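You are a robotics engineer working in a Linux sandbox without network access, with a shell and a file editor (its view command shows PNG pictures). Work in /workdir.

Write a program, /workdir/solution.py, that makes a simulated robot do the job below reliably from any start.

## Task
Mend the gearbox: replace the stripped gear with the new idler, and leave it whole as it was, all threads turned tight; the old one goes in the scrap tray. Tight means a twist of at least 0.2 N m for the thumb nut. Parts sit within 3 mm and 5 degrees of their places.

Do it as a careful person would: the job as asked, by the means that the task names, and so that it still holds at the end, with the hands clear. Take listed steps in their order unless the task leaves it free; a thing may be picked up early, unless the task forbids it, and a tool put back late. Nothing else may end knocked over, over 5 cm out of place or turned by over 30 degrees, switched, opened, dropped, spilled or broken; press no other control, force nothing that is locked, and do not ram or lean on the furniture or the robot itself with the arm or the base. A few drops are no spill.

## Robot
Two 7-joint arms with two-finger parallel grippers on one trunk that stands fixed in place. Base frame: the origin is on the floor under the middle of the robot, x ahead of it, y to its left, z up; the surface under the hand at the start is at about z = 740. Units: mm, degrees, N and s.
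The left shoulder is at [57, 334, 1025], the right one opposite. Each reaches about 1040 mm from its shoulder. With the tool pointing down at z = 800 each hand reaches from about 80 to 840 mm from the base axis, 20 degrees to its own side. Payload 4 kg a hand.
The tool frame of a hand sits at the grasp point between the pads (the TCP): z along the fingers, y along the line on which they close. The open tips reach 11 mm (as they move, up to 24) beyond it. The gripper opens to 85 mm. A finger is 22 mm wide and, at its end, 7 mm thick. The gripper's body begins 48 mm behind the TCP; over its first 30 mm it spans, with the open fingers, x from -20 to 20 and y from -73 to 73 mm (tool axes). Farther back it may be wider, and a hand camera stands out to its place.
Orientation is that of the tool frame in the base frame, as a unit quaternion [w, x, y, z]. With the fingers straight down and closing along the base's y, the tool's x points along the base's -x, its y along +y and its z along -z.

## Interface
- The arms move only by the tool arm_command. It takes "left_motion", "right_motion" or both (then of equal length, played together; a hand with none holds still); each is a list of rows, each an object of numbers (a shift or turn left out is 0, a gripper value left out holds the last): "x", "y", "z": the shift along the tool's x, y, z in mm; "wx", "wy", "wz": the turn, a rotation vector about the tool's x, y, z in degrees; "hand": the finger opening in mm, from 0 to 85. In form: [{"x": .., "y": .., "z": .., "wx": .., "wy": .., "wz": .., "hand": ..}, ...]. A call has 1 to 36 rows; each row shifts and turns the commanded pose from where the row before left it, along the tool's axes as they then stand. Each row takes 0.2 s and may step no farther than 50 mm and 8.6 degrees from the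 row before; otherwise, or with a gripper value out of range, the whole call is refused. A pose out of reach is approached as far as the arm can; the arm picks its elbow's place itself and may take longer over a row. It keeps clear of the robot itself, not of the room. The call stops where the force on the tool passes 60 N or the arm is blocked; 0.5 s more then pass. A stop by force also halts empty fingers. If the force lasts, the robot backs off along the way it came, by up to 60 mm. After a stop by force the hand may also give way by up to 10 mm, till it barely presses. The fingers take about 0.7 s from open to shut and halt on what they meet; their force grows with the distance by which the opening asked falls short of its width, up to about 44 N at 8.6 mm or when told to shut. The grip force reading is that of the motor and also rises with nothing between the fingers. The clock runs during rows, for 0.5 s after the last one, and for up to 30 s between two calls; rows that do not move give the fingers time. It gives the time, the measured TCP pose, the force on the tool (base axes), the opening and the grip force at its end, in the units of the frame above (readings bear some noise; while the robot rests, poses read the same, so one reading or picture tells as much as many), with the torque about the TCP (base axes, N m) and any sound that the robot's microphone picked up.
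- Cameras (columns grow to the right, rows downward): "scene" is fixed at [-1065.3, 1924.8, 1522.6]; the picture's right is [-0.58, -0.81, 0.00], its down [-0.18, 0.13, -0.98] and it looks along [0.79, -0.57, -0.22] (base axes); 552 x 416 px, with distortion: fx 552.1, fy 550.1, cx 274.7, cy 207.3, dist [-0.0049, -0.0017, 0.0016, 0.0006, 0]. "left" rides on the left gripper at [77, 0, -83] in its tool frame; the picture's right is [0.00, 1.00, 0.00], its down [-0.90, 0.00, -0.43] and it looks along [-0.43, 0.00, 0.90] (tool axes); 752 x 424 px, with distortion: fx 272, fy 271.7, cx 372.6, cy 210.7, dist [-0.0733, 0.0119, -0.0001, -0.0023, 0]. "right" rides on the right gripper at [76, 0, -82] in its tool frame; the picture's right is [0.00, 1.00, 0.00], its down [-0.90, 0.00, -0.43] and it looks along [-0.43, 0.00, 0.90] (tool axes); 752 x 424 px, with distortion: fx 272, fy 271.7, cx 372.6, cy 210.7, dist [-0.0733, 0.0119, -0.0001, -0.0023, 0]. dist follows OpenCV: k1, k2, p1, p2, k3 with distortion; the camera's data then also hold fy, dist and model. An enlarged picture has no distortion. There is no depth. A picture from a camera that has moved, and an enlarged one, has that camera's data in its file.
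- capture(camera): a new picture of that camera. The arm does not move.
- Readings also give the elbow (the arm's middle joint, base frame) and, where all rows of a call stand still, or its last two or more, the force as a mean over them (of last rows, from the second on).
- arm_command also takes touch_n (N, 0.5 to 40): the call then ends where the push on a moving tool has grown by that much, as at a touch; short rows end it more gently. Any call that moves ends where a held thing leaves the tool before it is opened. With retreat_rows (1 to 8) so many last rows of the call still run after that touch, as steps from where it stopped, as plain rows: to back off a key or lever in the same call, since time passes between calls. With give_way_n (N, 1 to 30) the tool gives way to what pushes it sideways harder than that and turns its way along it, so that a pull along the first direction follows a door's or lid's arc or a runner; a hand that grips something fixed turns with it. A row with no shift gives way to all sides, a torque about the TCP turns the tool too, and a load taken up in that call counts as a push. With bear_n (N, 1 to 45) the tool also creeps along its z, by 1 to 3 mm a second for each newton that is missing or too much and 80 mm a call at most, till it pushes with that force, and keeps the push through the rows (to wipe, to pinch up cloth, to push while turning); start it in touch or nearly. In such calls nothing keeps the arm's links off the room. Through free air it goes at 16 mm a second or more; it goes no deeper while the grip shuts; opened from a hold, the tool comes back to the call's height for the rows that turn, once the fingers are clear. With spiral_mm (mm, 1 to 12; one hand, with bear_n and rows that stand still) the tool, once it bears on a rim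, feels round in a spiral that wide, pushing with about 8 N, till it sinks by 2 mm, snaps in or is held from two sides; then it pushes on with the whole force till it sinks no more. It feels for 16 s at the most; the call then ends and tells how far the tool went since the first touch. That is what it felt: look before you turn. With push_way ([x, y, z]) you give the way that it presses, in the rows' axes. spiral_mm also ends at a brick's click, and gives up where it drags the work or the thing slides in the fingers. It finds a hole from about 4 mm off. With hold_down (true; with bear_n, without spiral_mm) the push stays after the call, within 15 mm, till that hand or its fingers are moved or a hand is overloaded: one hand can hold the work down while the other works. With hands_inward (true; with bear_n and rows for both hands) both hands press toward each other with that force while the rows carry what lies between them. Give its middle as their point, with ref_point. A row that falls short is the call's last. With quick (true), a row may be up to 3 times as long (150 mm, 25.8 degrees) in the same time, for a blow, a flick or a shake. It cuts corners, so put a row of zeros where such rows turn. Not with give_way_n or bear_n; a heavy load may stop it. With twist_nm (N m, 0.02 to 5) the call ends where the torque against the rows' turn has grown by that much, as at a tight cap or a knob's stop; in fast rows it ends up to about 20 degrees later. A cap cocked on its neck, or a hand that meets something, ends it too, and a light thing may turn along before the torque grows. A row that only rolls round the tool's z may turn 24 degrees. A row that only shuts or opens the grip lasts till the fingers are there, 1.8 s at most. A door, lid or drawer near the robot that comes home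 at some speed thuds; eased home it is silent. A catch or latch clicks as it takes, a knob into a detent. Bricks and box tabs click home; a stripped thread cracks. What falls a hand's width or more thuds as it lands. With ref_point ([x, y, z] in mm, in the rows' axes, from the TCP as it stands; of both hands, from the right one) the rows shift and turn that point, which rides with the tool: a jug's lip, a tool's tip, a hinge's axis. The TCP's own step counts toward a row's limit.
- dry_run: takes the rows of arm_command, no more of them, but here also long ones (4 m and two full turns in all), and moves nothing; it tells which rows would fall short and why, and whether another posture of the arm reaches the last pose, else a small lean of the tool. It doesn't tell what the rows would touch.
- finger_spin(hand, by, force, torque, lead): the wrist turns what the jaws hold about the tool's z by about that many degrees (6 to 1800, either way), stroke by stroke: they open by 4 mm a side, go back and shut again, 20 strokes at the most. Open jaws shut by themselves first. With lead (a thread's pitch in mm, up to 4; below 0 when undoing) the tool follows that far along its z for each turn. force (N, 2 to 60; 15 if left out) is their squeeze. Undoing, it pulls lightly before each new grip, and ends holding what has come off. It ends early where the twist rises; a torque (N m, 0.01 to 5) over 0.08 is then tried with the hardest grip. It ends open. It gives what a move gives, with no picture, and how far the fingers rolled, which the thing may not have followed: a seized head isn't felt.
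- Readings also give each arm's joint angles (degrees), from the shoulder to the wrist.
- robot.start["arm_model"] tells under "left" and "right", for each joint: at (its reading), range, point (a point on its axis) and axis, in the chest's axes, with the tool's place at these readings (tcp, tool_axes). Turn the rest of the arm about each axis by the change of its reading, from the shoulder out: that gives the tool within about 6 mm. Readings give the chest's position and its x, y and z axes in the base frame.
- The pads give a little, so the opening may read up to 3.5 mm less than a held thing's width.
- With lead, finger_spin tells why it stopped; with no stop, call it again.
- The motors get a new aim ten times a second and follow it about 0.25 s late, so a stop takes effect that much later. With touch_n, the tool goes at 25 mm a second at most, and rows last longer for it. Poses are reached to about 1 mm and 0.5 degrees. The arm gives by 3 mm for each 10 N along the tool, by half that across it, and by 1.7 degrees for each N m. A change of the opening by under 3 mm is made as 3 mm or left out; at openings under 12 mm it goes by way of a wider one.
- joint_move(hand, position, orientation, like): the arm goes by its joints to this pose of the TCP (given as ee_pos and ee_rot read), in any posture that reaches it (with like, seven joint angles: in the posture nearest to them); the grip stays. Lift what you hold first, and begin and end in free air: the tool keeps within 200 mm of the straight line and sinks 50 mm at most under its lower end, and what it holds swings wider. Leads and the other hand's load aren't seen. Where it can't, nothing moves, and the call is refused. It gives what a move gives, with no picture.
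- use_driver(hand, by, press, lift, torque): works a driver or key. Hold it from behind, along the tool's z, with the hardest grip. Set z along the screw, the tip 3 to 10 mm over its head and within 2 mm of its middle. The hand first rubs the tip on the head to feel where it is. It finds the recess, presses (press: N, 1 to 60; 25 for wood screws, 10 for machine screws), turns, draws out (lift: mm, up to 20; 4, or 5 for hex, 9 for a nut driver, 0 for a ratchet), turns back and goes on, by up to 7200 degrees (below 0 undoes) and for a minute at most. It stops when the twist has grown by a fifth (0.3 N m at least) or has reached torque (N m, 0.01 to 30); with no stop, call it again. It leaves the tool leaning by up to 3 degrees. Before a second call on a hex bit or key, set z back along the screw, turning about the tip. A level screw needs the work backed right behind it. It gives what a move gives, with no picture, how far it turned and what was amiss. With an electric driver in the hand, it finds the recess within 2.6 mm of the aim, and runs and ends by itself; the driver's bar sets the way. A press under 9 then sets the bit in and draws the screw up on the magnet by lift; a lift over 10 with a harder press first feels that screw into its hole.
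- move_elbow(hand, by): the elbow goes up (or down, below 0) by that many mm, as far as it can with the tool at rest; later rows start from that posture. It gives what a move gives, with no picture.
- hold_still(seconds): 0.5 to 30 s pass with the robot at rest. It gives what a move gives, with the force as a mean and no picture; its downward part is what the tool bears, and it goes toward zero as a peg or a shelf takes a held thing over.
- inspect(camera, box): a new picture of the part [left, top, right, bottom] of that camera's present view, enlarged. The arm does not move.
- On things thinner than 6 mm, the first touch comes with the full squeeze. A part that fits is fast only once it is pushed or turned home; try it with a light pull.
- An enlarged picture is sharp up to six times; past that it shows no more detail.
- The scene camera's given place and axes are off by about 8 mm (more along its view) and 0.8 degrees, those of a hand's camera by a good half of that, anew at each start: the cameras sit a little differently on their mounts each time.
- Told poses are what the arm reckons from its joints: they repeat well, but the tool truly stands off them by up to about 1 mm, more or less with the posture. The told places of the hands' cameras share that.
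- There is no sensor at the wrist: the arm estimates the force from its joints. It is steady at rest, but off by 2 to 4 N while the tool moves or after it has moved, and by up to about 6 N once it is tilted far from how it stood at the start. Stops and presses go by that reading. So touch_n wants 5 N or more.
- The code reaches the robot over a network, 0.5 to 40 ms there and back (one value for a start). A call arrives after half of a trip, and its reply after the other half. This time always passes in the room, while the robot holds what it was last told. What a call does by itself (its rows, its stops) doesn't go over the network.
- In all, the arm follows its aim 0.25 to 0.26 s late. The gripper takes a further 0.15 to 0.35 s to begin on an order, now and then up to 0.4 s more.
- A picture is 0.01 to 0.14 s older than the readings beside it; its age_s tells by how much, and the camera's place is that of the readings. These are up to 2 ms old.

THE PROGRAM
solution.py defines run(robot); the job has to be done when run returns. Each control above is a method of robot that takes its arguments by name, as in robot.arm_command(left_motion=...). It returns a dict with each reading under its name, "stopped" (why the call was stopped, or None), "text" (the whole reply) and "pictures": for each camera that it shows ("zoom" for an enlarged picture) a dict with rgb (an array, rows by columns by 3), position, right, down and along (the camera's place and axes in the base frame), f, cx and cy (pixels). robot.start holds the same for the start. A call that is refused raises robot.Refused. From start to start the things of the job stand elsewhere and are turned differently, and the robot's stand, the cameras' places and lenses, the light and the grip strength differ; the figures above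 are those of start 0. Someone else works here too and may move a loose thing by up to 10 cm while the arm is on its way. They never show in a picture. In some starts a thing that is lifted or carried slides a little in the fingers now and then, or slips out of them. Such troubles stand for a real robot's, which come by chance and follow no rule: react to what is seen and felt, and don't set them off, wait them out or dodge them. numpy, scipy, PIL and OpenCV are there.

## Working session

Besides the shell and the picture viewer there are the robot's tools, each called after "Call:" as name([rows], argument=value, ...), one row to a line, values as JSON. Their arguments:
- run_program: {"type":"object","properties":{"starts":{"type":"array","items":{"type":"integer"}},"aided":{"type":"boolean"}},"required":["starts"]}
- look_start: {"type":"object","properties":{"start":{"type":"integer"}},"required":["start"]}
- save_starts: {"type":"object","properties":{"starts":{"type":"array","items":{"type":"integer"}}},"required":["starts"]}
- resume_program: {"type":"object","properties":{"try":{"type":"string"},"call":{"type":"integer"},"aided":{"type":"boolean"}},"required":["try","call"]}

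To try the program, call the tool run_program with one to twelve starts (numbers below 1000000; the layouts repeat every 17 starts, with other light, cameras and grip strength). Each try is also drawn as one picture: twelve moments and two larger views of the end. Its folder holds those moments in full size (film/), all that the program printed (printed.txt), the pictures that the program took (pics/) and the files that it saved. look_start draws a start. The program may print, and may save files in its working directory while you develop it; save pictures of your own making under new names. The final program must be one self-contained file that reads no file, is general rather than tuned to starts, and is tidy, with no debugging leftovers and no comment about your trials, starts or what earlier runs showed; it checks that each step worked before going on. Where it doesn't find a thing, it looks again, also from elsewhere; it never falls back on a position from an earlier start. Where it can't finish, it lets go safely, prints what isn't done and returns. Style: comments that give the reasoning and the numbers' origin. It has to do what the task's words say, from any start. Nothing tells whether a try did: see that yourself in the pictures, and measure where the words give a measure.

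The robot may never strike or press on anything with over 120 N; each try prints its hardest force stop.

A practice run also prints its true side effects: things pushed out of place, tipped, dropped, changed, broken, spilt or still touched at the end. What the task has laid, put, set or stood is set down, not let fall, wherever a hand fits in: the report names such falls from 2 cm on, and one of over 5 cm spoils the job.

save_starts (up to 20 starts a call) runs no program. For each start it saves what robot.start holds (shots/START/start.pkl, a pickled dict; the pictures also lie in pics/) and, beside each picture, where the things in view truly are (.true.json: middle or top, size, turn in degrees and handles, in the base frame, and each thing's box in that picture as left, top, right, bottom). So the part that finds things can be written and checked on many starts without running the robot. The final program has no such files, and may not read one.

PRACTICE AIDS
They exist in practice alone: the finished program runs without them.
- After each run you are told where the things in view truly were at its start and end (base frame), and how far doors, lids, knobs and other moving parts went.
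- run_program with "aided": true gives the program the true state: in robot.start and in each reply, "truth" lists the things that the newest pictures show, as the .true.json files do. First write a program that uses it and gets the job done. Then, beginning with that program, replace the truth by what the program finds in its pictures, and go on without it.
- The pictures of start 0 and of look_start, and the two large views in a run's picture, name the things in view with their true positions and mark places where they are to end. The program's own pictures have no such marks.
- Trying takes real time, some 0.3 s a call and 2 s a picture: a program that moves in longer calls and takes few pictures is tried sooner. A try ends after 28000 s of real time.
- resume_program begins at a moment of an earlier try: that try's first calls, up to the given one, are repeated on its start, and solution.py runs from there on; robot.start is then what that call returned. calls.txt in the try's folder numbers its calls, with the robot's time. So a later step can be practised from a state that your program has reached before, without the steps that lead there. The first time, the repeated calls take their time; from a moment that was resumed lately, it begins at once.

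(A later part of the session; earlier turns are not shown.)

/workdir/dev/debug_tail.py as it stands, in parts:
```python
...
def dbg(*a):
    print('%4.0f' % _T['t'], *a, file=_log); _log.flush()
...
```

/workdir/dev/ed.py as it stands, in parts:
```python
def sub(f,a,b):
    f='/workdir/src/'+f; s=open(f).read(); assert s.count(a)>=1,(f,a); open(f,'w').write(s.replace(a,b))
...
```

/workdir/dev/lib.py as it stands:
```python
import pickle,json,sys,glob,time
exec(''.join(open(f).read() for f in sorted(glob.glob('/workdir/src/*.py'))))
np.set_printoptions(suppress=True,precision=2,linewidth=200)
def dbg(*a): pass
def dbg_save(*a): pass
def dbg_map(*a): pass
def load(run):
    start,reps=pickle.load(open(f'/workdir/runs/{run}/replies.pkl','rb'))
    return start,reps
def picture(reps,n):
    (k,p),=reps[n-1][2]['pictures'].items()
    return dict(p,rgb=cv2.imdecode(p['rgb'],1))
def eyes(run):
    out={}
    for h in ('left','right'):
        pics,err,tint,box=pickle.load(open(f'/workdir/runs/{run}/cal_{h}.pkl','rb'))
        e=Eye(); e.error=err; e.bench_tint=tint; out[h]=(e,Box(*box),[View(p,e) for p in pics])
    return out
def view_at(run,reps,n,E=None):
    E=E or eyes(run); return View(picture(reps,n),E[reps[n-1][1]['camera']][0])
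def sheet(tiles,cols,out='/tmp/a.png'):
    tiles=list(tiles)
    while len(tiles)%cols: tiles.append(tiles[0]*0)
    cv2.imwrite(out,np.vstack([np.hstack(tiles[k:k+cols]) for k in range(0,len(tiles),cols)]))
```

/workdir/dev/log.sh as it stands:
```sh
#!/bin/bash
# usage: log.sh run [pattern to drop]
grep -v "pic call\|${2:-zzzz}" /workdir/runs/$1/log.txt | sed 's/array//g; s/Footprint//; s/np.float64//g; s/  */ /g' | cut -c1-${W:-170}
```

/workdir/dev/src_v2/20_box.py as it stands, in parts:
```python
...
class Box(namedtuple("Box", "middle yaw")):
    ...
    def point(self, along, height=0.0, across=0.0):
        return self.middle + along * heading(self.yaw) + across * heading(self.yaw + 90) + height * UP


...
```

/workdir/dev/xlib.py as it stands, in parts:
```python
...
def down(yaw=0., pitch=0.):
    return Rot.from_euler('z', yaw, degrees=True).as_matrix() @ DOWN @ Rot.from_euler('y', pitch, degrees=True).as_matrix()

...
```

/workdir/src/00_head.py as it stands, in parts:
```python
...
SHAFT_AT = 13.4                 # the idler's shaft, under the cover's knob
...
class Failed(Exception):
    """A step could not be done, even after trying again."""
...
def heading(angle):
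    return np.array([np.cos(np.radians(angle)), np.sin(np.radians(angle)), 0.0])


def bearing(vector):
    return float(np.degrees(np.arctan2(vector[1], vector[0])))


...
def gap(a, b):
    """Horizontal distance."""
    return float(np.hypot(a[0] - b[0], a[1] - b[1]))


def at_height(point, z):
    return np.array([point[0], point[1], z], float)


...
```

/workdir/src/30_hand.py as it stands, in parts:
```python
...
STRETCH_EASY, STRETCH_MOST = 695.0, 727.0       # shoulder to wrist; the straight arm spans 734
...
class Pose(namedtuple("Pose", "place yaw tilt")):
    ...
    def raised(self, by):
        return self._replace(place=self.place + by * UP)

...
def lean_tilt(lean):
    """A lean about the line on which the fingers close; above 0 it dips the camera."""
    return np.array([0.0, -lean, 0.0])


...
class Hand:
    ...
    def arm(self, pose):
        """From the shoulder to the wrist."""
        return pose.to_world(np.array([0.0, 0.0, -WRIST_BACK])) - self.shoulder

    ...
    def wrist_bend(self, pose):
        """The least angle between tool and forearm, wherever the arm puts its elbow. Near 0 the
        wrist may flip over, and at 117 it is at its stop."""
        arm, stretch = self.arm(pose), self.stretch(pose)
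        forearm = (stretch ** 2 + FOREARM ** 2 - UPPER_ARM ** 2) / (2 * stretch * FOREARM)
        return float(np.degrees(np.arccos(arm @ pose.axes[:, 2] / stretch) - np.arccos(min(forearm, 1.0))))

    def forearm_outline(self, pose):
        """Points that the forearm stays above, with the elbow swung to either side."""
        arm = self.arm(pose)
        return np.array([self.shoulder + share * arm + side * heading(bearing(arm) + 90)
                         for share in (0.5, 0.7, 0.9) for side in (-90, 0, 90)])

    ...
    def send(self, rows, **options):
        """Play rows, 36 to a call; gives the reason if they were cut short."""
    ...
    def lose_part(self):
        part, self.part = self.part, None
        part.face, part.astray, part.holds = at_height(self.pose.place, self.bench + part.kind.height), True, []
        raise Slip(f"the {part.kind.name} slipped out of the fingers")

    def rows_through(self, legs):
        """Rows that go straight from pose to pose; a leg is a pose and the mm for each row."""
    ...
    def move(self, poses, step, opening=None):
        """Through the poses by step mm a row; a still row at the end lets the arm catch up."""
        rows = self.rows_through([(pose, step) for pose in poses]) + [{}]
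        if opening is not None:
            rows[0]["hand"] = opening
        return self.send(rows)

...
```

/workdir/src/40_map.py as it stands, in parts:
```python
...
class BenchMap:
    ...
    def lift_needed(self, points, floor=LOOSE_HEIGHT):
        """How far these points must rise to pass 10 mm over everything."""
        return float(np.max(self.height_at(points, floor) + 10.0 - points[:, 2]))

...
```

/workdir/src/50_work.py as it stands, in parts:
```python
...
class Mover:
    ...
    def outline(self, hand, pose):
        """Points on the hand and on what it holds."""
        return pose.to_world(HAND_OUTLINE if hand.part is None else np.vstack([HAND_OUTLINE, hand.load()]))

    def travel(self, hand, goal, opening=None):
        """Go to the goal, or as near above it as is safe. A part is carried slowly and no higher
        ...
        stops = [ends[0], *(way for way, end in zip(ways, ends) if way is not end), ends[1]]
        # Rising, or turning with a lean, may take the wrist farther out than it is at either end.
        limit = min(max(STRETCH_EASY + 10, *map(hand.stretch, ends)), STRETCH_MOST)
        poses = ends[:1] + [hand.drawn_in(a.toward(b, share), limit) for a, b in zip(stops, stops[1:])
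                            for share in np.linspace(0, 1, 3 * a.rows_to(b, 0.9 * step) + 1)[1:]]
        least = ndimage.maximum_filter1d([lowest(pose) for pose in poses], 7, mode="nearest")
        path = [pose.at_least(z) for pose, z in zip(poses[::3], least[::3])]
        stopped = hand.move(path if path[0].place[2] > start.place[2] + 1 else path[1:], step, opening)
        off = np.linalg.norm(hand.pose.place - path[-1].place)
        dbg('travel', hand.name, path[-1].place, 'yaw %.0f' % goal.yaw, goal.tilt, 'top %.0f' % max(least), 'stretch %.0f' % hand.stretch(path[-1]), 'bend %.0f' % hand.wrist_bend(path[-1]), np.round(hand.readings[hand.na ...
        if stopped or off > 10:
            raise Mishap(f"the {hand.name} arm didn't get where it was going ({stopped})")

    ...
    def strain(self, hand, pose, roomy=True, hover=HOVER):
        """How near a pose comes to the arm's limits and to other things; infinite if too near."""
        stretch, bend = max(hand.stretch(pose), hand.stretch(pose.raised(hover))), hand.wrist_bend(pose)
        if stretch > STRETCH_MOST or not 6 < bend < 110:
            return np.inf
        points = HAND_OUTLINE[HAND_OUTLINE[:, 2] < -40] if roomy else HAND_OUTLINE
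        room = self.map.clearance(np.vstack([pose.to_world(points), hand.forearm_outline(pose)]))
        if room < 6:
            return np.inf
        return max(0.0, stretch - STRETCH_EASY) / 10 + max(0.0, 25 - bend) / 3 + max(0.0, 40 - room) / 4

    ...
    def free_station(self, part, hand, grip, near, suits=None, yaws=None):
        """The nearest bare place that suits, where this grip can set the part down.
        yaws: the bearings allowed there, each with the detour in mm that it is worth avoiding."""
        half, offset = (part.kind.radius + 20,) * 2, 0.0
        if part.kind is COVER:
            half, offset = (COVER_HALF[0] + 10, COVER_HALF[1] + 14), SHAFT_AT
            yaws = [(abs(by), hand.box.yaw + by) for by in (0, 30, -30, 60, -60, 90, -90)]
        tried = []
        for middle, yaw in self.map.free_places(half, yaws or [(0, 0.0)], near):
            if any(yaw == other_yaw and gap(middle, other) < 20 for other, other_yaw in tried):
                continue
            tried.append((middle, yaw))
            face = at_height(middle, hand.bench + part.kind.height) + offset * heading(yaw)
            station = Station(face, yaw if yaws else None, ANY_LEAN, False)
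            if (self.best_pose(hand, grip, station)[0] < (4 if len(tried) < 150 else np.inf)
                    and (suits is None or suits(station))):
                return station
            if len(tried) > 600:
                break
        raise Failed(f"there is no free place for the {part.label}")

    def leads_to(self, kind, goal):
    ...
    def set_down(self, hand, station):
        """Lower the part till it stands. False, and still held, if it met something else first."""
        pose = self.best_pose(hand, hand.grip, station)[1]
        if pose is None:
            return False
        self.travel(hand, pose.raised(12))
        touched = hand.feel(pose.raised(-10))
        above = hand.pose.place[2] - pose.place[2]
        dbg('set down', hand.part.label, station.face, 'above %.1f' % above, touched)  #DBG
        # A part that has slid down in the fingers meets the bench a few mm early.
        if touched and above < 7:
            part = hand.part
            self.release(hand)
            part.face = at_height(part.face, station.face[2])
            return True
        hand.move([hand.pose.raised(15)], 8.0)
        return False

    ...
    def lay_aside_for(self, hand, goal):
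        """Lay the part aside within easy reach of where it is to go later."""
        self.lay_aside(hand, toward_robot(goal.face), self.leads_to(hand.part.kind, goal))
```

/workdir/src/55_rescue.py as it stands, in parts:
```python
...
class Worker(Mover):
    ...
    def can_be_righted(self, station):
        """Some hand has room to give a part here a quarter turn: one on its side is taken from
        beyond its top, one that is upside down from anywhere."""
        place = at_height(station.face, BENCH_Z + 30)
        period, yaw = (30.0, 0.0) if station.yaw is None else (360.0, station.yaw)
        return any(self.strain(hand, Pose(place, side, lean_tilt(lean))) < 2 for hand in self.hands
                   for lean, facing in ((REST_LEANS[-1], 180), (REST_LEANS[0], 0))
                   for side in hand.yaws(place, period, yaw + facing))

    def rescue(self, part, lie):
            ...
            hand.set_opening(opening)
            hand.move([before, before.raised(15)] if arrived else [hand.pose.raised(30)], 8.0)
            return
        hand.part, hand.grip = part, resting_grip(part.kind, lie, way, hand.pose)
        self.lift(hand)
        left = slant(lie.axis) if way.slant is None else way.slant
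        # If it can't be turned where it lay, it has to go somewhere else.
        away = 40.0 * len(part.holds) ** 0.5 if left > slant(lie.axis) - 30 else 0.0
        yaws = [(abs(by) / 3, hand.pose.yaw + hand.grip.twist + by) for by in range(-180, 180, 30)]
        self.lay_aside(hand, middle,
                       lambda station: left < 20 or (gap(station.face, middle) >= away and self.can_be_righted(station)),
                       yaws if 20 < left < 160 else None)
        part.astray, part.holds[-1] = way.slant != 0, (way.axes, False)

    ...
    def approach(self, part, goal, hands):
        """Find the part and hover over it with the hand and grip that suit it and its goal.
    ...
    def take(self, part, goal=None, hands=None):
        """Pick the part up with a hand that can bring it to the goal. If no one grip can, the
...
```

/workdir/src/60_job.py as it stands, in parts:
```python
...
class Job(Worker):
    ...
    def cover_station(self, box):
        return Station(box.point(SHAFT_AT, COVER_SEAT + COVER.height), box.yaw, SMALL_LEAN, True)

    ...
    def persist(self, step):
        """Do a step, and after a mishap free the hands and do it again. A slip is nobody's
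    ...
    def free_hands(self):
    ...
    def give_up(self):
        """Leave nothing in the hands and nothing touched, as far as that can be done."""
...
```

```bash
cd /workdir; W=230 dev/log.sh 019_start25 "calibr\|stroke\|gearbox\|^ *[0-9]* tray\|^ *[0-9]* idler" | awk '/RECOVERED 2/{f=1} f' | head -26; echo; W=230 dev/log.sh 019_start18 "calibr\|stroke\|gearbox\|^ *[0-9]* tray\|^ *[0-9]* idler" | grep -B6 -A3 MISHAP; echo;  W=200 dev/log.sh 019_start32 "calibr\|stroke\|gearbox\|^ *[0-9]* tray\|^ *[0-9]* idler\|travel" | tail -12
```

```text
 370 RECOVERED 2
 372 travel left [462.76 64.04 829.89] yaw 0 [0. 0. 0.] top 779 stretch 500 bend 46 [ 51. 62. 105.] off 0.2 
 375 DROPPED at [413.1 60.2 832.8]
 377 travel left [456. 46.63 930. ] yaw -16 [ 0. -0. 0.] top 774 stretch 536 bend 61 [ 46. 76. 123.] off 0.4 
 382 travel left [370.2 73.77 930. ] yaw 160 [ 0. -0. 0.] top 799 stretch 460 bend 55 [ 12. 56. -32.] off 0.3 
 382 candidates thumb nut 2 [(0.85, ([471., 30.])), (0.64, ([471., 30.]))]
 385 travel left [477.25 43.65 855. ] yaw 245 [ 0. -0. 0.] top 804 stretch 529 bend 52 [ 2. 52. -102.] off 0.8 
 389 travel left [476.63 16.47 855. ] yaw 113 [ 0. -0. 0.] top 809 stretch 544 bend 54 [30. 59. 7.] off 0.8 
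 393 travel left [456.2 34.41 855. ] yaw -17 [ 0. -0. 0.] top 809 stretch 518 bend 51 [ 54. 70. 118.] off 0.2 
 393 LIE 5 thumb nut 2 [473.6 28.2 749.9] slant 180 az -59 q 0.93 | err [-1. 1. 1.] tilt 180
 393 hold cost 13.5 left handle 0 to 90 lean 34 from yaw 226 [ 0. 56. 0.] open 38.0 covered 7.3
 403 travel left [453.47 7.24 789.21] yaw 226 [ 0. 56. 0.] top 804 stretch 560 bend 56 [ 29. 62. -131.] off 1.1 
 409 rescue thumb nut 2 touched False [ 0.29 -0.1 0.55] w 26.0
 415 travel left [399.78 42.31 779.43] yaw 256 [ 0. -34. 0.] top 803 stretch 404 bend 18 [-25. 20. -70.] off 0.1 
 417 set down thumb nut 2 [396. 28. 759.39] above -0.4 True
 421 travel left [404.43 40.48 855. ] yaw 240 [ 0. -0. 0.] top 795 stretch 476 bend 46 [ 2. 47. -101.] off 0.9 
 425 travel left [401.1 13.5 855. ] yaw 107 [ 0. -0. 0.] top 795 stretch 490 bend 48 [30. 54. 4.] off 0.6 
 429 travel left [382.57 33.4 855. ] yaw -23 [ 0. -0. 0.] top 795 stretch 464 bend 45 [ 55. 67. 112.] off 0.5 
 429 LIE 6 thumb nut 2 [393. 29.3 753.9] slant 90 az -103 q 0.83 | err [-0. 0. 1.] tilt 90
 429 hold cost 3.0 left handle 0 to 0 lean -56 from yaw 77 [ 0. -34. 0.] open 38.0 covered 11.0
 435 travel left [387.5 5.56 797.95] yaw 77 [ 0. -34. 0.] top 801 stretch 577 bend 71 [44. 84. 16.] off 0.5 
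 442 rescue thumb nut 2 touched False [-0.37 0.03 -0.02] w 25.6
 450 travel left [383.89 20.58 776.59] yaw 210 [ 0. 56. 0.] top 782 stretch 460 bend 35 [ 45. 46. -147.] off 0.4 
 451 set down thumb nut 2 [396. 28. 759.39] above 12.4 True
 454 travel left [382.38 -72.03 798.78] yaw 195 [ 0. 56. 0.] top 804 stretch 482 bend 31 [ 57. 49. -145.] off 0.9 
 456 set down thumb nut 2 [396. -68. 759.39] above 12.2 True

 284 examine thumb nut 2 [ 700.81 -121.19 760.35] [-0.38 0.34 0.28] q 0.84
 289 close thumb nut 2 [ 0.44 -0.2 -0.87] w 26.1 force 43.0 False
 290 RECOVERED 2
 292 travel right [ 682.39 -128.77 814.81] yaw -0 [0. 0. 0.] top 809 stretch 666 bend 68 [ 42. 76. 142.] off 1.2 
 294 DROPPED at [ 662. -129.7 819. ]
 296 travel right [ 706.99 -130.75 930. ] yaw -3 [ 0. -0. 0.] top 848 stretch 714 bend 90 [ 40. 100. 151.] off 22.3 
 296 MISHAP the right arm didn't get where it was going (None)
 297 travel right [ 706.99 -130.75 930. ] yaw -3 [ 0. -0. 0.] top 804 stretch 714 bend 90 [ 40. 95. 150.] off 0.4 
 302 travel right [ 617.01 -128.65 930. ] yaw -180 [ 0. -0. 0.] top 848 stretch 634 bend 73 [ 12. 74. -28.] off 0.3 
 302 candidates thumb nut 2 [(0.84, ([ 732., -130.])), (0.62, ([ 732., -130.])), (0.33, ([630., -62.])), (0.26, ([630., -62.]))]

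 434 candidates thumb nut 2 [(0.94, ([ 422., -160.])), (0.71, ([ 422., -160.]))]
 444 LIE 4 thumb nut 2 [ 420.6 -159.1 755.3] slant 152 az -11 q 0.91 | err [-1. -0. 6.] tilt 0
 444 hold cost 15.6 right handle 0 to 90 lean 28 from yaw 11 [-14.64 36.38 0. ] open 37.9 covered 7.3
 454 rescue thumb nut 2 touched False [0.26 0.87 1.41] w 26.8
 457 call 186 ['stopped in row 9 (right hand): the held thing left the tool; the commanded pose is now the measured one']
 457 MISHAP the thumb nut slipped out of the fingers
 465 candidates thumb nut 2 [(0.83, ([ 484., -166.])), (0.63, ([ 484., -166.]))]
 476 LIE 5 thumb nut 2 [ 486.3 -166.2 749.8] slant 180 az 38 q 0.93 | err [ 0. -0. 1.] tilt 180
 476 hold cost 17.0 right handle 0 to 90 lean -56 from yaw -67 [ 0. -34. 0.] open 38.0 covered 4.2
 487 rescue thumb nut 2 touched False [ 0.32 -1. 0.17] w 25.6
 488 FAILED there is no free place for the thumb nut 2
 502 set down thumb nut 2 [ 396. -152. 758.8] above 1.1 True
```

```bash
cd /workdir && W=250 dev/log.sh 019_start25 "calibr\|stroke\|gearbox\|^ *[0-9]* tray\|^ *[0-9]* idler" | awk '/ 456 set down/{f=1} f' | head -14; cat > /tmp/l.py <<'E'
exec(open('/workdir/dev/lib.py').read())
s,reps=load('019_start25')
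for n,(name,kw,r) in enumerate(reps):
    if 441<r.get('time',0)<462 and name=='arm_command':
        print(n+1,r['time'],len(kw['left_motion']),kw.get('touch_n'),r['left_ee_pos'],r['left_wrist_force'],r['left_wrist_torque'],r['left_grip_width'],(r['stopped'] or '')[:90])
E
python3 /tmp/l.py
```

```text
 456 set down thumb nut 2 [396. -68. 759.39] above 12.2 True
 464 travel left [399.32 137.81 801.59] yaw 75 [ 0. 56. 0.] top 812 stretch 415 bend 34 [38. 43. 74.] off 1.0 
 467 set down thumb nut 2 [396. 124. 759.39] above 12.2 True
 478 call 209 ['left hand out of reach, approached as far as the arm can: row 8 (row 8: the arm would meet the other arm; short by 2.0 mm and 8.0 degrees)']
 478 travel left [ 338.22 -150.3 801.59] yaw 225 [ 0. 56. 0.] top 910 stretch 675 bend 89 [ 32. 87. -134.] off 2.8 
 481 call 210 ['left hand out of reach, approached as far as the arm can: row 4 (row 4: the arm would meet the other arm; short by 3.0 mm and 1.0 degrees)']
 481 set down thumb nut 2 [ 348. -140. 759.39] above 29.3 False
 481 call 211 ['left hand out of reach, approached as far as the arm can: row 1 (row 1: the arm would meet the other arm; short by 8.0 mm and 0.0 degrees)']
 482 call 212 ['left hand out of reach, approached as far as the arm can: row 1 (row 1: the arm would meet the other arm; short by 15.0 mm and 0.0 degrees)']
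 482 travel left [ 334.38 -240.03 801.59] yaw 195 [ 0. 56. 0.] top 972 stretch 643 bend 63 [ -2. 83. -115.] off 90.6 
 482 MISHAP the left arm didn't get where it was going (None)
 483 call 213 ['left hand out of reach, approached as far as the arm can: row 1 (row 1: the arm would meet the other arm; short by 15.0 mm and 0.0 degrees)']
 483 travel left [ 334.38 -240.03 801.59] yaw 195 [ 0. 56. 0.] top 972 stretch 643 bend 63 [ -2. 83. -115.] off 90.6 
 484 call 214 ['left hand out of reach, approached as far as the arm can: row 1 (row 1: the arm would meet the other arm; short by 15.0 mm and 0.0 degrees)']
197 441.6 1 None [389.4, 15.4, 768.0] [-0.6, -2.3, -1.5] [0.35, -0.1, 0.08] 25.6 
198 442.7 3 30.0 [389.5, 15.3, 776.4] [1.0, -0.7, -3.6] [0.29, 0.01, 0.1] 25.6 
199 449.7 30 None [383.9, 21.0, 776.5] [0.2, 0.0, -1.8] [0.04, 0.05, 0.09] 25.6 
200 450.9 10 7.0 [383.9, 20.8, 776.6] [0.0, -0.5, -3.2] [0.12, -0.12, 0.14] 25.6 stopped in row 3 (left hand): the force on the tool changed by as much as was asked; the c
201 452.0 3 None [383.7, 21.1, 791.5] [-1.7, 0.3, -3.9] [0.08, -0.45, -0.2] 25.6 
202 454.2 8 None [382.4, -72.8, 799.2] [1.1, 0.7, -4.3] [-0.2, -0.17, -0.01] 25.6 
203 456.4 15 7.0 [383.2, -72.3, 776.4] [-0.3, 0.3, 0.0] [-0.18, 0.1, 0.12] 25.6 stopped in row 8 (left hand): the force on the tool changed by as much as was asked; the c
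204 457.5 3 None [383.0, -72.0, 791.7] [-0.2, 0.3, -4.0] [-0.21, -0.29, -0.12] 25.6 
```

```bash
cd /workdir && cat > /tmp/e.py <<'E'
exec(open('/workdir/dev/ed.py').read())
sub('30_hand.py','np.arccos(min(forearm, 1.0))','np.arccos(np.clip(forearm, -1, 1))')
sub('50_work.py','''        if stretch > STRETCH_MOST or not 6 < bend < 110:
''','''        if stretch > STRETCH_MOST or not 6 < bend < 110 or hand.crowds_trunk(pose):
''')
sub('30_hand.py','''    def forearm_outline(self''','''    def crowds_trunk(self, pose):
        """The wrist would be hard by the chest, or under the other arm."""
        wrist = self.shoulder + self.arm(pose)
        return wrist[0] < 180 or gap(wrist, self.shoulder * [1, -1, 1]) < 280

    def forearm_outline(self''')
sub('50_work.py','''        off = np.linalg.norm(hand.pose.place - path[-1].place)
''','''        if not stopped and np.linalg.norm(hand.pose.place - path[-1].place) > 4:
            stopped = hand.move(path[-1:], step)      # near full stretch the arm lags more
        off = np.linalg.norm(hand.pose.place - path[-1].place)
''')
sub('50_work.py','''        # A part that has slid down in the fingers meets the bench a few mm early.
        if touched and above < 7:
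''','''        # A part that has slid down in the fingers meets the bench early. One that is held askew
        # can't be measured there, so the touch has to be believed.
        if touched and above < (18 if hand.part.astray else 7):
''')
sub('50_work.py','''            if len(tried) > 600:
                break
        raise Failed(f"there is no free place for the {part.label}")
''','''            if len(tried) > 1500:
                break
        if suits is None:
            raise Failed(f"there is no free place for the {part.label}")
        return self.free_station(part, hand, grip, near, None, yaws)
''')
sub('50_work.py','''        """The nearest bare place that suits, where this grip can set the part down.''','''        """The nearest bare place where this grip can set the part down; one that suits, if there is any.''')
sub('55_rescue.py','lean_tilt(lean))) < 2 for hand','lean_tilt(lean))) < 3 for hand')
sub('55_rescue.py','for by in range(-180, 180, 30)]','for by in range(-180, 180, 45)]')
E
python3 /tmp/e.py; cat > dev/drop_any.py <<'E'


def drop(job, hand, rng, ends):
    """Test only: let go of the part somewhere along a carry, at the height of a real one."""
    a, b = ends
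    share = rng.uniform(0, 1.0)
    spot = a + share * (b - a) + np.r_[rng.uniform(-8, 8, 2), 0]
    way = heading(bearing(b - a) + rng.choice([0, 180]))
    pose = hand.grip.pose(at_height(spot, hand.bench + hand.part.kind.height + 35 + (1 - share) * 35), hand.pose.yaw)
    job.travel(hand, pose._replace(place=pose.place - 15 * way))
    now = hand.pose
    lift = max(0, max(job.map.lift_needed(job.outline(hand, now._replace(place=now.place + k * way))) for k in (10, 20, 30, 40)))
    hand.move([now.raised(lift)], 10.0)
    now = hand.pose
    rows = hand.rows_through([(now._replace(place=now.place + 40 * way), 13.0)])
    rows[0]['hand'] = hand.opening + 5
    part, hand.part = hand.part, None
    hand.send(rows + [{}] * 6)
    hand.part = part
    dbg('DROPPED at', hand.pose.place)
    try: hand.lose_part()
    except Mishap: pass
    job.free_hands()

def _run(robot):
    job = Job(robot)
    rng = np.random.default_rng(int(abs(robot.start['left_ee_pos'][0]) * 1000 + robot.start['right_ee_pos'][2] * 10))
    steps = job.steps()
    def drops(part, a, b, n):
        for k in range(n):
            def step():
                hand = job.take(part)
                dbg('RECOVERED', part.label, k)
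                drop(job, hand, rng, (at_height(a, 740), at_height(b, 740)))
            job.persist(step)
    for number, (name, step) in enumerate(steps):
        try:
            dbg('=====', name)
            job.persist(step)
            if number == 3:
                drops(job.cover, job.box.point(SHAFT_AT), job.cover.face, DROPS[0])
                job.persist(lambda: job.lay_aside_for(job.take(job.cover), job.cover_station(job.box)))
                job.approach(job.old_gear, None, None); job.mesh_phase = job.old_gear.yaw + PHASE_ERROR
                drops(job.old_gear, job.box.point(SHAFT_AT), job.tray.middle, DROPS[1])
            if number == 4:
                drops(job.idler, job.box.point(SHAFT_AT), job.idler.face, DROPS[2])
            if number == 6: break
        except Exception as f:
            print('FAILED', name, f); dbg('FAILED', traceback.format_exc()); job.give_up(); return
    print('all recovered')
DROPS, PHASE_ERROR = (2, 2, 2), 7.0
E
python3 dev/build.py dev/drop_any.py
```

```text
2172 lines
```

Call:
run_program(starts=[3,2,8,7], aided=true)

```text
start 3: the program ran to its end; ended at 436 s after 164 calls; force stops 0; side effects: none; picture: runs/020_start3/film.png
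truly, at the start (base frame, mm): output gear middle [680.0, 28.0, 778.0], turned -90.0 degrees; idler middle [584.0, 131.0, 751.0], turned -134.0 degrees; gearbox cover middle [680.0, 65.0, 799.0], turned -90.0 degrees; thumb nut middle [680.0, 149.0, 805.0], turned -90.0 degrees; thumb nut middle [680.0, -19.0, 805.0], turned -90.0 degrees; stripped gear middle [680.0, 79.0, 778.0], turned -83.0 degrees; steer scrap top [690.0, -155.0, 744.0], turned -90.0 degrees; drive shoe middle [620.0, 435.0, 759.0], turned -90.0 degrees; sampler barrel middle [705.0, 405.0, 780.0], turned -90.0 degrees; scrap tray middle [690.0, -155.0, 752.0], turned -90.0 degrees
truly, at the end (base frame, mm): output gear middle [680.0, 28.0, 778.0], turned -90.0 degrees; idler middle [565.0, 142.0, 751.0], turned -137.0 degrees; gearbox cover middle [581.0, 29.0, 754.0], turned -95.0 degrees; thumb nut middle [636.0, 232.0, 749.0], turned 143.0 degrees; thumb nut middle [599.0, -188.0, 749.0], turned 118.0 degrees; stripped gear middle [680.0, 79.0, 778.0], turned -83.0 degrees; steer scrap top [690.0, -155.0, 744.0], turned -90.0 degrees; drive shoe middle [620.0, 435.0, 759.0], turned -90.0 degrees; sampler barrel middle [705.0, 405.0, 780.0], turned -90.0 degrees
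FAILED take the cover off there is no free place for the cover
While clearing up: there is no free place for the cover.
time 435.7 calls 164 cpu 27

start 2: the program ran to its end; ended at 485 s after 230 calls; force stops 0; side effects: steer idler on the floor; picture: runs/020_start2/film.png
truly, at the start (base frame, mm): output gear middle [630.0, 28.0, 778.0], turned -90.0 degrees; idler middle [545.0, 8.0, 751.0], turned -57.0 degrees; gearbox cover middle [630.0, 65.0, 799.0], turned -90.0 degrees; thumb nut middle [630.0, 149.0, 805.0], turned -90.0 degrees; thumb nut middle [630.0, -19.0, 805.0], turned -90.0 degrees; stripped gear middle [630.0, 78.0, 778.0], turned -83.0 degrees; steer scrap top [640.0, -155.0, 744.0], turned -90.0 degrees; sampler barrel middle [655.0, 405.0, 780.0], turned -90.0 degrees; drive shoe middle [570.0, 435.0, 759.0], turned -90.0 degrees; leaflet middle [796.0, 142.0, 873.0], turned -87.0 degrees; scrap tray middle [640.0, -155.0, 752.0], turned -90.0 degrees
truly, at the end (base frame, mm): output gear middle [630.0, 28.0, 778.0], turned -91.0 degrees; gearbox cover middle [518.0, 100.0, 749.0], turned -56.0 degrees; thumb nut middle [612.0, 281.0, 749.0], turned 160.0 degrees; thumb nut middle [552.0, -104.0, 749.0], turned -90.0 degrees; stripped gear middle [630.0, 78.0, 778.0], turned -82.0 degrees; steer scrap top [640.0, -155.0, 744.0], turned -90.0 degrees; drive shoe middle [570.0, 435.0, 759.0], turned -90.0 degrees; sampler barrel middle [655.0, 405.0, 780.0], turned -90.0 degrees
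Trying again: the fingers missed the cover.
Trying again: the fingers missed the cover.
Trying again: the fingers missed the cover.
Trying again: the fingers missed the cover.
Trying again: the fingers missed the cover.
FAILED take the cover off it went wrong too often
time 485.3 calls 230 cpu 33

start 8: the program ran to its end; ended at 723 s after 264 calls; force stops 0; side effects: none; picture: runs/020_start8/film.png
truly, at the start (base frame, mm): output gear middle [578.0, 70.0, 778.0], turned -180.0 degrees; idler middle [837.0, 10.0, 751.0], turned 63.0 degrees; gearbox cover middle [615.0, 70.0, 799.0], turned -180.0 degrees; thumb nut middle [699.0, 70.0, 805.0], turned -180.0 degrees; thumb nut middle [531.0, 70.0, 805.0], turned -180.0 degrees; stripped gear middle [628.0, 70.0, 778.0], turned -172.0 degrees; steer scrap top [611.0, -28.0, 744.0], turned -167.0 degrees; leaflet middle [624.0, -259.0, 873.0], turned 178.0 degrees; scrap tray middle [611.0, -28.0, 752.0], turned -167.0 degrees
truly, at the end (base frame, mm): output gear middle [578.0, 70.0, 779.0], turned -178.0 degrees; idler middle [837.0, 10.0, 751.0], turned 63.0 degrees; gearbox cover middle [611.0, 95.0, 797.0], turned 179.0 degrees; thumb nut middle [503.0, -44.0, 749.0], turned -16.0 degrees; thumb nut middle [444.0, 64.0, 749.0], turned -35.0 degrees; stripped gear middle [628.0, 70.0, 778.0], turned -173.0 degrees; steer scrap top [611.0, -28.0, 744.0], turned -167.0 degrees; leaflet middle [624.0, -259.0, 873.0], turned 178.0 degrees
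FAILED take the cover off the cover couldn't be stood upright
time 722.6 calls 264 cpu 121

start 7: the program ran to its end; ended at 893 s after 322 calls; force stops 0; side effects: none; picture: runs/020_start7/film.png
truly, at the start (base frame, mm): output gear middle [630.0, -122.0, 778.0], turned -90.0 degrees; idler middle [542.0, -159.0, 751.0], turned 67.0 degrees; gearbox cover middle [630.0, -85.0, 799.0], turned -90.0 degrees; thumb nut middle [630.0, -1.0, 805.0], turned -90.0 degrees; thumb nut middle [630.0, -169.0, 805.0], turned -90.0 degrees; stripped gear middle [630.0, -72.0, 778.0], turned -83.0 degrees; steer scrap top [730.0, -25.0, 744.0], turned -73.0 degrees; drive shoe middle [570.0, 285.0, 759.0], turned -90.0 degrees; sampler barrel middle [655.0, 255.0, 780.0], turned -90.0 degrees; scrap tray middle [730.0, -25.0, 752.0], turned -73.0 degrees
truly, at the end (base frame, mm): output gear middle [630.0, -122.0, 778.0], turned -91.0 degrees; idler middle [529.0, -161.0, 751.0], turned 72.0 degrees; gearbox cover middle [560.0, -81.0, 755.0], turned -87.0 degrees; thumb nut middle [612.0, 99.0, 749.0], turned -12.0 degrees; thumb nut middle [587.0, -249.0, 749.0], turned 25.0 degrees; stripped gear middle [749.0, -236.0, 751.0], turned -58.0 degrees; steer scrap top [730.0, -25.0, 744.0], turned -73.0 degrees; drive shoe middle [570.0, 285.0, 759.0], turned -90.0 degrees; sampler barrel middle [655.0, 255.0, 780.0], turned -90.0 degrees
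Trying again: the cover slipped out of the fingers.
FAILED take the cover off the cover couldn't be stood upright
time 893.1 calls 322 cpu 107
```

```bash
cd /workdir && for s in 3 2; do echo "--- $s"; W=190 dev/log.sh 020_start$s "calibr\|stroke\|gearbox\|^ *[0-9]* tray\|^ *[0-9]* idler\|bush\|File\|\^\|^ *[a-z]" | awk '/take the cover off/{f=1} f' | head -42; done
```

```text
--- 3
 312 ===== take the cover off
 318 travel right [ 420. -500. 1070.] yaw -55 [0. 0. 0.] top 799 stretch 534 bend 79 [ 26. 85. 124.] off 2.0 
 323 travel left [679.89 78.97 863.89] yaw -0 [0. 0. 0.] top 848 stretch 689 bend 78 [ -3. 78. 159.] off 0.5 
 323 examine cover [679.25 79.23 809.51] [-0.64 0.26 1.12] q 1.00
 328 close cover [-0.27 0.06 0.11] w 22.0 force 38.2 False
 333 travel left [588.04 -6.6 806.51] yaw 0 [0. 0. 0.] top 856 stretch 637 bend 62 [ -4. 62. 150.] off 0.8 
 336 set down cover [588.04 -6.6 758.39] above -0.5 True
 340 travel left [588.45 -7.2 813.89] yaw -0 [0. 0. 0.] top 774 stretch 639 bend 63 [ -3. 64. 149.] off 0.6 
 340 examine cover [588.72 -7.08 758.66] [0.27 0.12 0.27] q 0.99
 345 close cover [-0.27 0.09 0.21] w 22.0 force 37.5 False
 346 RECOVERED cover 0
 349 travel left [631.13 26.2 855.61] yaw -0 [0. 0. 0.] top 856 stretch 666 bend 72 [ -3. 72. 154.] off 1.0 
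 353 DROPPED at [602.3 -0.9 856.7]
 354 travel left [620.82 5.79 930. ] yaw -10 [ 0. -0. 0.] top 804 stretch 687 bend 83 [ -0. 83. 160.] off 0.3 
 359 travel left [558.21 8.12 930. ] yaw 167 [ 0. -0. 0.] top 809 stretch 635 bend 74 [-28. 78. -2.] off 0.5 
 359 candidates cover [(0.66, ([595., 4.])), (0.66, ([600., -43.])), (0.36, ([700., -23.])), (0.35, ([577., -81.])), (0.31, ([705., 147.]))]
 362 travel left [600.3 18.05 855. ] yaw 250 [ 0. -0. 0.] top 809 stretch 644 bend 68 [-45. 78. -75.] off 1.0 
 366 travel left [601.95 -9.09 855. ] yaw 118 [ 0. -0. 0.] top 809 stretch 659 bend 71 [-23. 72. 42.] off 0.6 
 370 travel left [580.1 7.1 855. ] yaw -12 [ 0. -0. 0.] top 809 stretch 632 bend 66 [ 2. 66. 160.] off 1.1 
 370 LIE 0 cover [595.4 -8.5 749.6] slant 1 az 112 q 0.85 | err [-1. 1. 1.] tilt 0
 378 travel left [594.92 5.08 813.89] yaw 2 [0. 0. 0.] top 774 stretch 638 bend 63 [ -1. 63. 147.] off 1.4 
 378 examine cover [594.7 5.42 758.75] [-0.21 0.35 0.36] q 1.00
 384 close cover [-0.09 -0.26 0.51] w 22.0 force 38.4 False
 385 RECOVERED cover 1
 387 travel left [641.24 37.15 855.53] yaw 2 [0. 0. 0.] top 856 stretch 670 bend 73 [ -2. 73. 152.] off 1.1 
 391 DROPPED at [670.2 65.4 855.6]
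 392 travel left [687.63 74.57 930. ] yaw -2 [ 0. -0. 0.] top 848 stretch 715 bend 91 [ -1. 91. 160.] off 0.6 
 397 travel left [625.29 68.27 930. ] yaw 175 [ 0. -0. 0.] top 848 stretch 663 bend 78 [-25. 81. -6.] off 0.8 
 397 candidates cover [(0.63, ([583., -2.])), (0.51, ([583., 43.])), (0.45, ([705., 145.])), (0.45, ([565., 153.])), (0.44, ([690., -32.]))]
 400 travel left [588.46 11.75 855. ] yaw 249 [ 0. -0. 0.] top 809 stretch 637 bend 67 [-40. 75. -76.] off 0.9 
 404 travel left [589.6 -15.42 855. ] yaw 117 [ 0. -0. 0.] top 776 stretch 652 bend 69 [-17. 71. 40.] off 0.5 
 408 travel left [568.06 1.17 855. ] yaw -13 [ 0. -0. 0.] top 776 stretch 626 bend 65 [ 9. 66. 155.] off 1.0 
 408 LIE 1 cover [581.1 29.9 754.5] slant 3 az -87 q 0.99 | err [0. 1. 1.] tilt 3
 408 hold cost 0.1 left handle 0 to 0 lean 0 from yaw 123 [-1.54 -2.67 0. ] open 33.8 covered 10.5
 419 travel left [582.45 41.12 809.43] yaw 123 [-1.54 -2.67 0. ] top 800 stretch 618 bend 61 [-18. 63. 39.] off 1.1 
 425 rescue cover touched False [0.2 0.32 0.35] w 21.6
 426 FAILED Traceback (most recent call last):
<run_path>.Failed: there is no free place for the cover

 436 travel left [ 420. 500. 1070.] yaw 55 [0. 0. 0.] top 800 stretch 534 bend 79 [ -6. 80. 157.] off 0.5 
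--- 2
 307 ===== take the cover off
 312 travel right [ 420. -500. 1070.] yaw -55 [0. 0. 0.] top 799 stretch 534 bend 79 [ 37. 92. 114.] off 1.8 
 317 travel left [630.03 77.18 863.34] yaw 0 [0. 0. 0.] top 848 stretch 645 bend 69 [ 7. 69. 152.] off 0.8 
 317 examine cover [629.96 77.78 806.66] [-0.07 0.6 -1.17] q 0.76
 322 close cover [-0.24 0.24 -0.04] w 22.0 force 39.9 False
 328 travel left [539.94 161.4 806.54] yaw 1 [0. 0. 0.] top 856 stretch 521 bend 46 [ 8. 46. 154.] off 0.8 
 331 set down cover [539.94 161.4 757.84] above -0.4 True
 334 travel left [540.05 161.2 813.34] yaw 1 [0. 0. 0.] top 774 stretch 522 bend 46 [ 9. 48. 153.] off 0.6 
 334 examine cover [540.18 161.55 757.38] [ 0.13 0.35 -0.46] q 0.87
 339 close cover [ 0.46 -1.14 -0.24] w 22.0 force 39.7 False
 340 RECOVERED cover 0
 342 travel left [560.69 147. 811.56] yaw 0 [0. 0. 0.] top 812 stretch 546 bend 49 [ 8. 50. 154.] off 0.6 
 345 DROPPED at [531.2 174.3 811.7]
 349 travel left [576.19 175.39 930. ] yaw 3 [ 0. -0. 0.] top 804 stretch 584 bend 67 [ 7. 67. 155.] off 0.6 
 354 travel left [486.21 173.21 930. ] yaw 179 [ 0. -0. 0.] top 809 stretch 506 bend 58 [-18. 60. -3.] off 0.7 
 354 candidates cover [(0.65, ([556., 104.])), (0.62, ([556., 149.])), (0.16, ([646., 144.])), (0.14, ([569., 49.])), (0.01, ([686., 287.]))]
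 357 travel left [560.01 118.81 855. ] yaw 257 [ 0. -0. 0.] top 809 stretch 564 bend 56 [-38. 66. -71.] off 0.3 
 361 travel left [564.87 92.06 855. ] yaw 125 [ 0. -0. 0.] top 848 stretch 579 bend 58 [-13. 59. 40.] off 0.3 
 365 travel left [541.25 105.53 855. ] yaw -5 [ 0. -0. 0.] top 848 stretch 553 bend 55 [ 15. 56. 149.] off 0.9 
 365 LIE 0 cover [553.9 140.8 740.4] slant 6 az -70 q 0.85 | err [-3. 4. -9.] tilt 0
 365 hold cost 0.6 left handle 0 to 0 lean 10 from yaw -11 [ 5.43 -6.84 0. ] open 33.9 covered 9.3
 373 travel left [549.74 151.01 797.41] yaw -11 [ 5.43 -6.84 0. ] top 790 stretch 502 bend 36 [ 25. 40. 146.] off 0.8 
 378 rescue cover touched True [ 0.74 -0.69 6.28] w 33.8
 381 travel left [539.34 153.22 855. ] yaw -1 [ 0. -0. 0.] top 789 stretch 534 bend 52 [ 14. 54. 150.] off 1.0 
 385 travel left [563.98 141.74 855. ] yaw 129 [ 0. -0. 0.] top 809 stretch 560 bend 56 [-14. 57. 41.] off 1.2 
 389 travel left [556.93 168. 855. ] yaw 262 [ 0. -0. 0.] top 809 stretch 545 bend 54 [-40. 64. -68.] off 1.2 
 389 LIE 1 cover [557.3 134.4 751.1] slant 0 az 98 q 0.82 | err [ 0. -3. 2.] tilt 0
 402 travel left [557.19 147.86 813.34] yaw 0 [0. 0. 0.] top 809 stretch 543 bend 49 [ 16. 50. 147.] off 0.4 
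 402 examine cover [556.74 149.68 756.69] [-0.45 1.82 -1.15] q 0.75
 407 close cover [ 0.56 -0.65 0.36] w 22.0 force 39.8 False
 408 RECOVERED cover 1
 411 travel left [598.62 105.49 855.52] yaw 1 [0. 0. 0.] top 856 stretch 604 bend 62 [ 15. 63. 147.] off 1.2 
 414 call 184 ['heard: thud, thud']
 414 DROPPED at [569.3 133.2 856. ]
 415 travel left [614.29 132.1 930. ] yaw 0 [ 0. -0. 0.] top 848 stretch 630 bend 73 [ 14. 74. 151.] off 0.4 
 421 travel left [524.31 134.3 930. ] yaw 177 [ 0. -0. 0.] top 848 stretch 551 bend 63 [-14. 64. -8.] off 0.6 
 421 candidates cover [(0.62, ([532., 63.])), (0.51, ([514., 113.])), (0.34, ([634., 151.])), (0.27, ([642., -42.])), (0.25, ([487., 151.]))]
 423 travel left [536.86 77.32 855. ] yaw 252 [ 0. -0. 0.] top 776 stretch 562 bend 56 [-31. 62. -76.] off 0.2 
 427 travel left [539.37 50.25 855. ] yaw 120 [ 0. -0. 0.] top 797 stretch 577 bend 58 [-5. 58. 34.] off 0.9 
 431 travel left [517.01 65.73 855. ] yaw -10 [ 0. -0. 0.] top 797 stretch 550 bend 55 [ 21. 57. 144.] off 0.7 
 431 LIE 2 cover [516.4 101.1 744.8] slant 7 az -56 q 0.96 | err [-1. -1. -4.] tilt 173
 438 travel left [510.19 111.65 813.34] yaw 31 [0. 0. 0.] top 796 stretch 514 bend 45 [ 14. 47. 111.] off 0.7 
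```

```bash
cd /workdir && for s in 8 7; do echo "--- $s"; W=190 dev/log.sh 020_start$s "calibr\|stroke\|gearbox\|^ *[0-9]* tray\|^ *[0-9]* idler\|bush\|File\|\^\|^ *[a-z]\|travel" | awk '/take the cover off/{f=1} f' | head -36; done
```

```text
--- 8
 299 ===== take the cover off
 303 examine cover [628.26 69.86 809.13] [-0.34 -0.62 1.08] q 0.90
 308 close cover [0.36 0.06 0.25] w 22.1 force 38.5 False
 316 set down cover [601.4 160.06 758.05] above -0.1 True
 320 examine cover [601.19 159.34 758. ] [-0.23 -0.88 -0.06] q 0.85
 325 close cover [-0. 0.19 0.45] w 22.1 force 38.1 False
 326 RECOVERED cover 0
 332 DROPPED at [620.5 113.1 856.4]
 340 candidates cover [(0.55, ([566., 91.])), (0.46, ([513., 63.])), (0.4, ([693., 46.])), (0.34, ([636., 101.]))]
 351 LIE 0 cover [611.8 99.3 806.5] slant 58 az 89 q 0.69 | err [-2. 5. 9.] tilt 58
 351 hold cost 1.9 left handle 0 to 0 lean -56 from yaw 269 [ 0. -2.06 0. ] open 34.0 covered 10.5
 372 rescue cover touched False [0.54 1.16 2.14] w 0.0
 384 LIE 1 cover [663.4 69.4 753.3] slant 2 az 65 q 0.93 | err [ 50. -25. -44.] tilt 58
 384 hold cost 59.1 left handle 0 to 0 lean 0 from yaw -10 [-2.33 0.62 0. ] open 34.0 covered 10.5
 394 rescue cover touched True [ 0.32 -0.13 61.97] w 34.3
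 406 LIE 2 cover [687.2 68.4 755.3] slant 1 az -157 q 0.96 | err [ 74. -26. -42.] tilt 58
 406 hold cost 55.5 left handle 0 to 0 lean 0 from yaw 188 [-0.34 1.27 0. ] open 33.9 covered 10.5
 418 rescue cover touched True [ 0.22 1.02 42.39] w 34.0
 430 LIE 3 cover [661.3 47.6 754.7] slant 1 az 1 q 0.90 | err [ 49. -46. -42.] tilt 58
 430 hold cost 67.1 left handle 0 to 0 lean 0 from yaw 151 [ 0.33 -0.58 0. ] open 33.8 covered 10.5
 444 rescue cover touched True [ 0.14 0.01 59.54] w 34.0
 458 LIE 4 cover [650.7 58. 754.8] slant 1 az 16 q 0.87 | err [ 39. -36. -42.] tilt 57
 458 hold cost 72.5 left handle 0 to 0 lean 0 from yaw 16 [0. 1.17 0. ] open 27.0 covered 10.5
 468 rescue cover touched True [-0.03 -0.24 61.44] w 27.1
 480 LIE 5 cover [645.6 81.3 755.2] slant 7 az -41 q 0.87 | err [ 34. -13. -42.] tilt 58
 480 hold cost 79.0 left handle 0 to 0 lean 10 from yaw 48 [ 6.68 -9.95 0. ] open 27.0 covered 9.3
 495 rescue cover touched True [-0.26 -2.09 57.56] w 26.7
 508 LIE 6 cover [688.1 66.1 754.8] slant 0 az -165 q 0.97 | err [ 76. -28. -42.] tilt 57
 508 hold cost 63.2 right handle 0 to 0 lean -30 from yaw -180 [-0.11 30.4 0. ] open 34.0 covered 7.4
 531 rescue cover touched True [-8.65 4.04 37.61] w 33.7
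 554 LIE 7 cover [644.1 80.5 754.8] slant 5 az -60 q 0.84 | err [ 32. -14. -42.] tilt 58
 554 hold cost 78.6 left handle 0 to 0 lean -48 from yaw 92 [ 2.93 43.36 0. ] open 26.9 covered 9.3
 572 rescue cover touched True [ 1.19 13.02 47.14] w 27.1
 586 LIE 8 cover [663.7 61.8 755.6] slant 0 az 108 q 0.94 | err [ 52. -32. -41.] tilt 57
 586 hold cost 63.7 left handle 0 to 0 lean -10 from yaw 213 [0.21 9.94 0. ] open 34.0 covered 9.3
 597 rescue cover touched True [-0.9 1.13 54.23] w 34.3
--- 7
 312 ===== take the cover off
 316 examine cover [629.63 -71.22 809.37] [0.03 0.82 0.88] q 1.00
 320 close cover [-0.47 -0.04 0.11] w 22.0 force 47.5 False
 323 call 111 ['stopped in row 7 (right hand): the held thing left the tool; the commanded pose is now the measured one']
 323 MISHAP the cover slipped out of the fingers
 331 candidates cover [(0.59, ([602., -99.])), (0.55, ([655., -44.])), (0.54, ([605., -44.])), (0.53, ([ 635., -131.])), (0.52, ([657., -99.]))]
 342 LIE 0 cover [630. -84.8 800.3] slant 0 az 125 q 1.00 | err [-0. 0. 1.] tilt 0
 342 hold cost 0.0 right handle 0 to 0 lean 0 from yaw -25 [-0.05 -0.08 0. ] open 33.9 covered 10.5
 356 rescue cover touched False [-0.04 -0.39 0.06] w 22.0
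 365 set down cover [ 719.95 -198.6 758.12] above 0.3 True
 370 examine cover [ 720.36 -198.67 757.59] [-0.2 -0.25 -0.53] q 0.83
 375 close cover [ 0.16 -1.05 0.58] w 22.0 force 48.1 False
 385 set down cover [539.95 -6.6 758.12] above 0.2 True
 389 examine cover [540.19 -6.32 758.19] [0.01 0.38 0.07] q 0.99
 394 close cover [-0.14 0.32 -0.12] w 22.0 force 48.3 False
 395 RECOVERED cover 0
 401 DROPPED at [589. -44.6 855.9]
 408 candidates cover [(0.53, ([ 606., -127.])), (0.45, ([596., -67.])), (0.43, ([ 654., -165.])), (0.4, ([642., 3.])), (0.38, ([ 602., -147.]))]
 419 LIE 1 cover [621.1 -86. 787.1] slant 44 az 24 q 0.77 | err [ 14. -8. -11.] tilt 53
 419 hold cost 6.5 right handle 0 to 0 lean -40 from yaw -156 [ 0. -4.23 0. ] open 34.0 covered 8.0
 440 rescue cover touched False [-0.83 -0.19 -0.21] w 19.5
 449 set down cover [ 743.95 -234.6 758.12] above 12.9 True
 457 examine cover [ 749.19 -235.79 762.84] [ 4.82 -1.25 4.72] q 0.60
 464 candidates cover [(0.47, ([ 649., -162.])), (0.41, ([ 614., -165.])), (0.41, ([ 739., -235.])), (0.4, ([ 567., -122.])), (0.22, ([654., -90.]))]
 474 LIE 2 cover [ 655.1 -199.7 777.9] slant 61 az 152 q 0.67 | err [ 95. -119. 23.] tilt 5
 474 hold cost 40.2 right handle 0 to 0 lean -56 from yaw -36 [13.09 -4.06 0. ] open 34.0 covered 10.5
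 494 rescue cover touched True [ 0.12 -0.61 4.53] w 33.5
 507 LIE 3 cover [ 586.3 -243.1 794.1] slant 36 az -37 q 0.54 | err [ 26. -162. 39.] tilt 5
 507 hold cost 1.2 right handle 0 to 0 lean 10 from yaw -37 [ 0. 26.3 0. ] open 34.0 covered 9.3
 528 rescue cover touched False [ 0.02 1.36 -0.44] w 0.0
 542 LIE 4 cover [ 578.2 -252.8 795.2] slant 54 az -91 q 0.63 | err [ 18. -172. 40.] tilt 5
 542 hold cost 1.8 right handle 0 to 0 lean -40 from yaw -271 [ -0. -14.25 0. ] open 34.0 covered 8.0
 559 rescue cover touched False [ 0.7 -0.55 -0.01] w 0.0
 572 LIE 5 cover [ 575.8 -253.9 794.7] slant 54 az -95 q 0.60 | err [ 16. -173. 40.] tilt 5
 572 hold cost 1.8 right handle 0 to 0 lean 0 from yaw -245 [-26.92 -46.63 0. ] open 33.8 covered 10.5
 594 rescue cover touched False [ 0.97 -0.67 0.68] w 0.0
```

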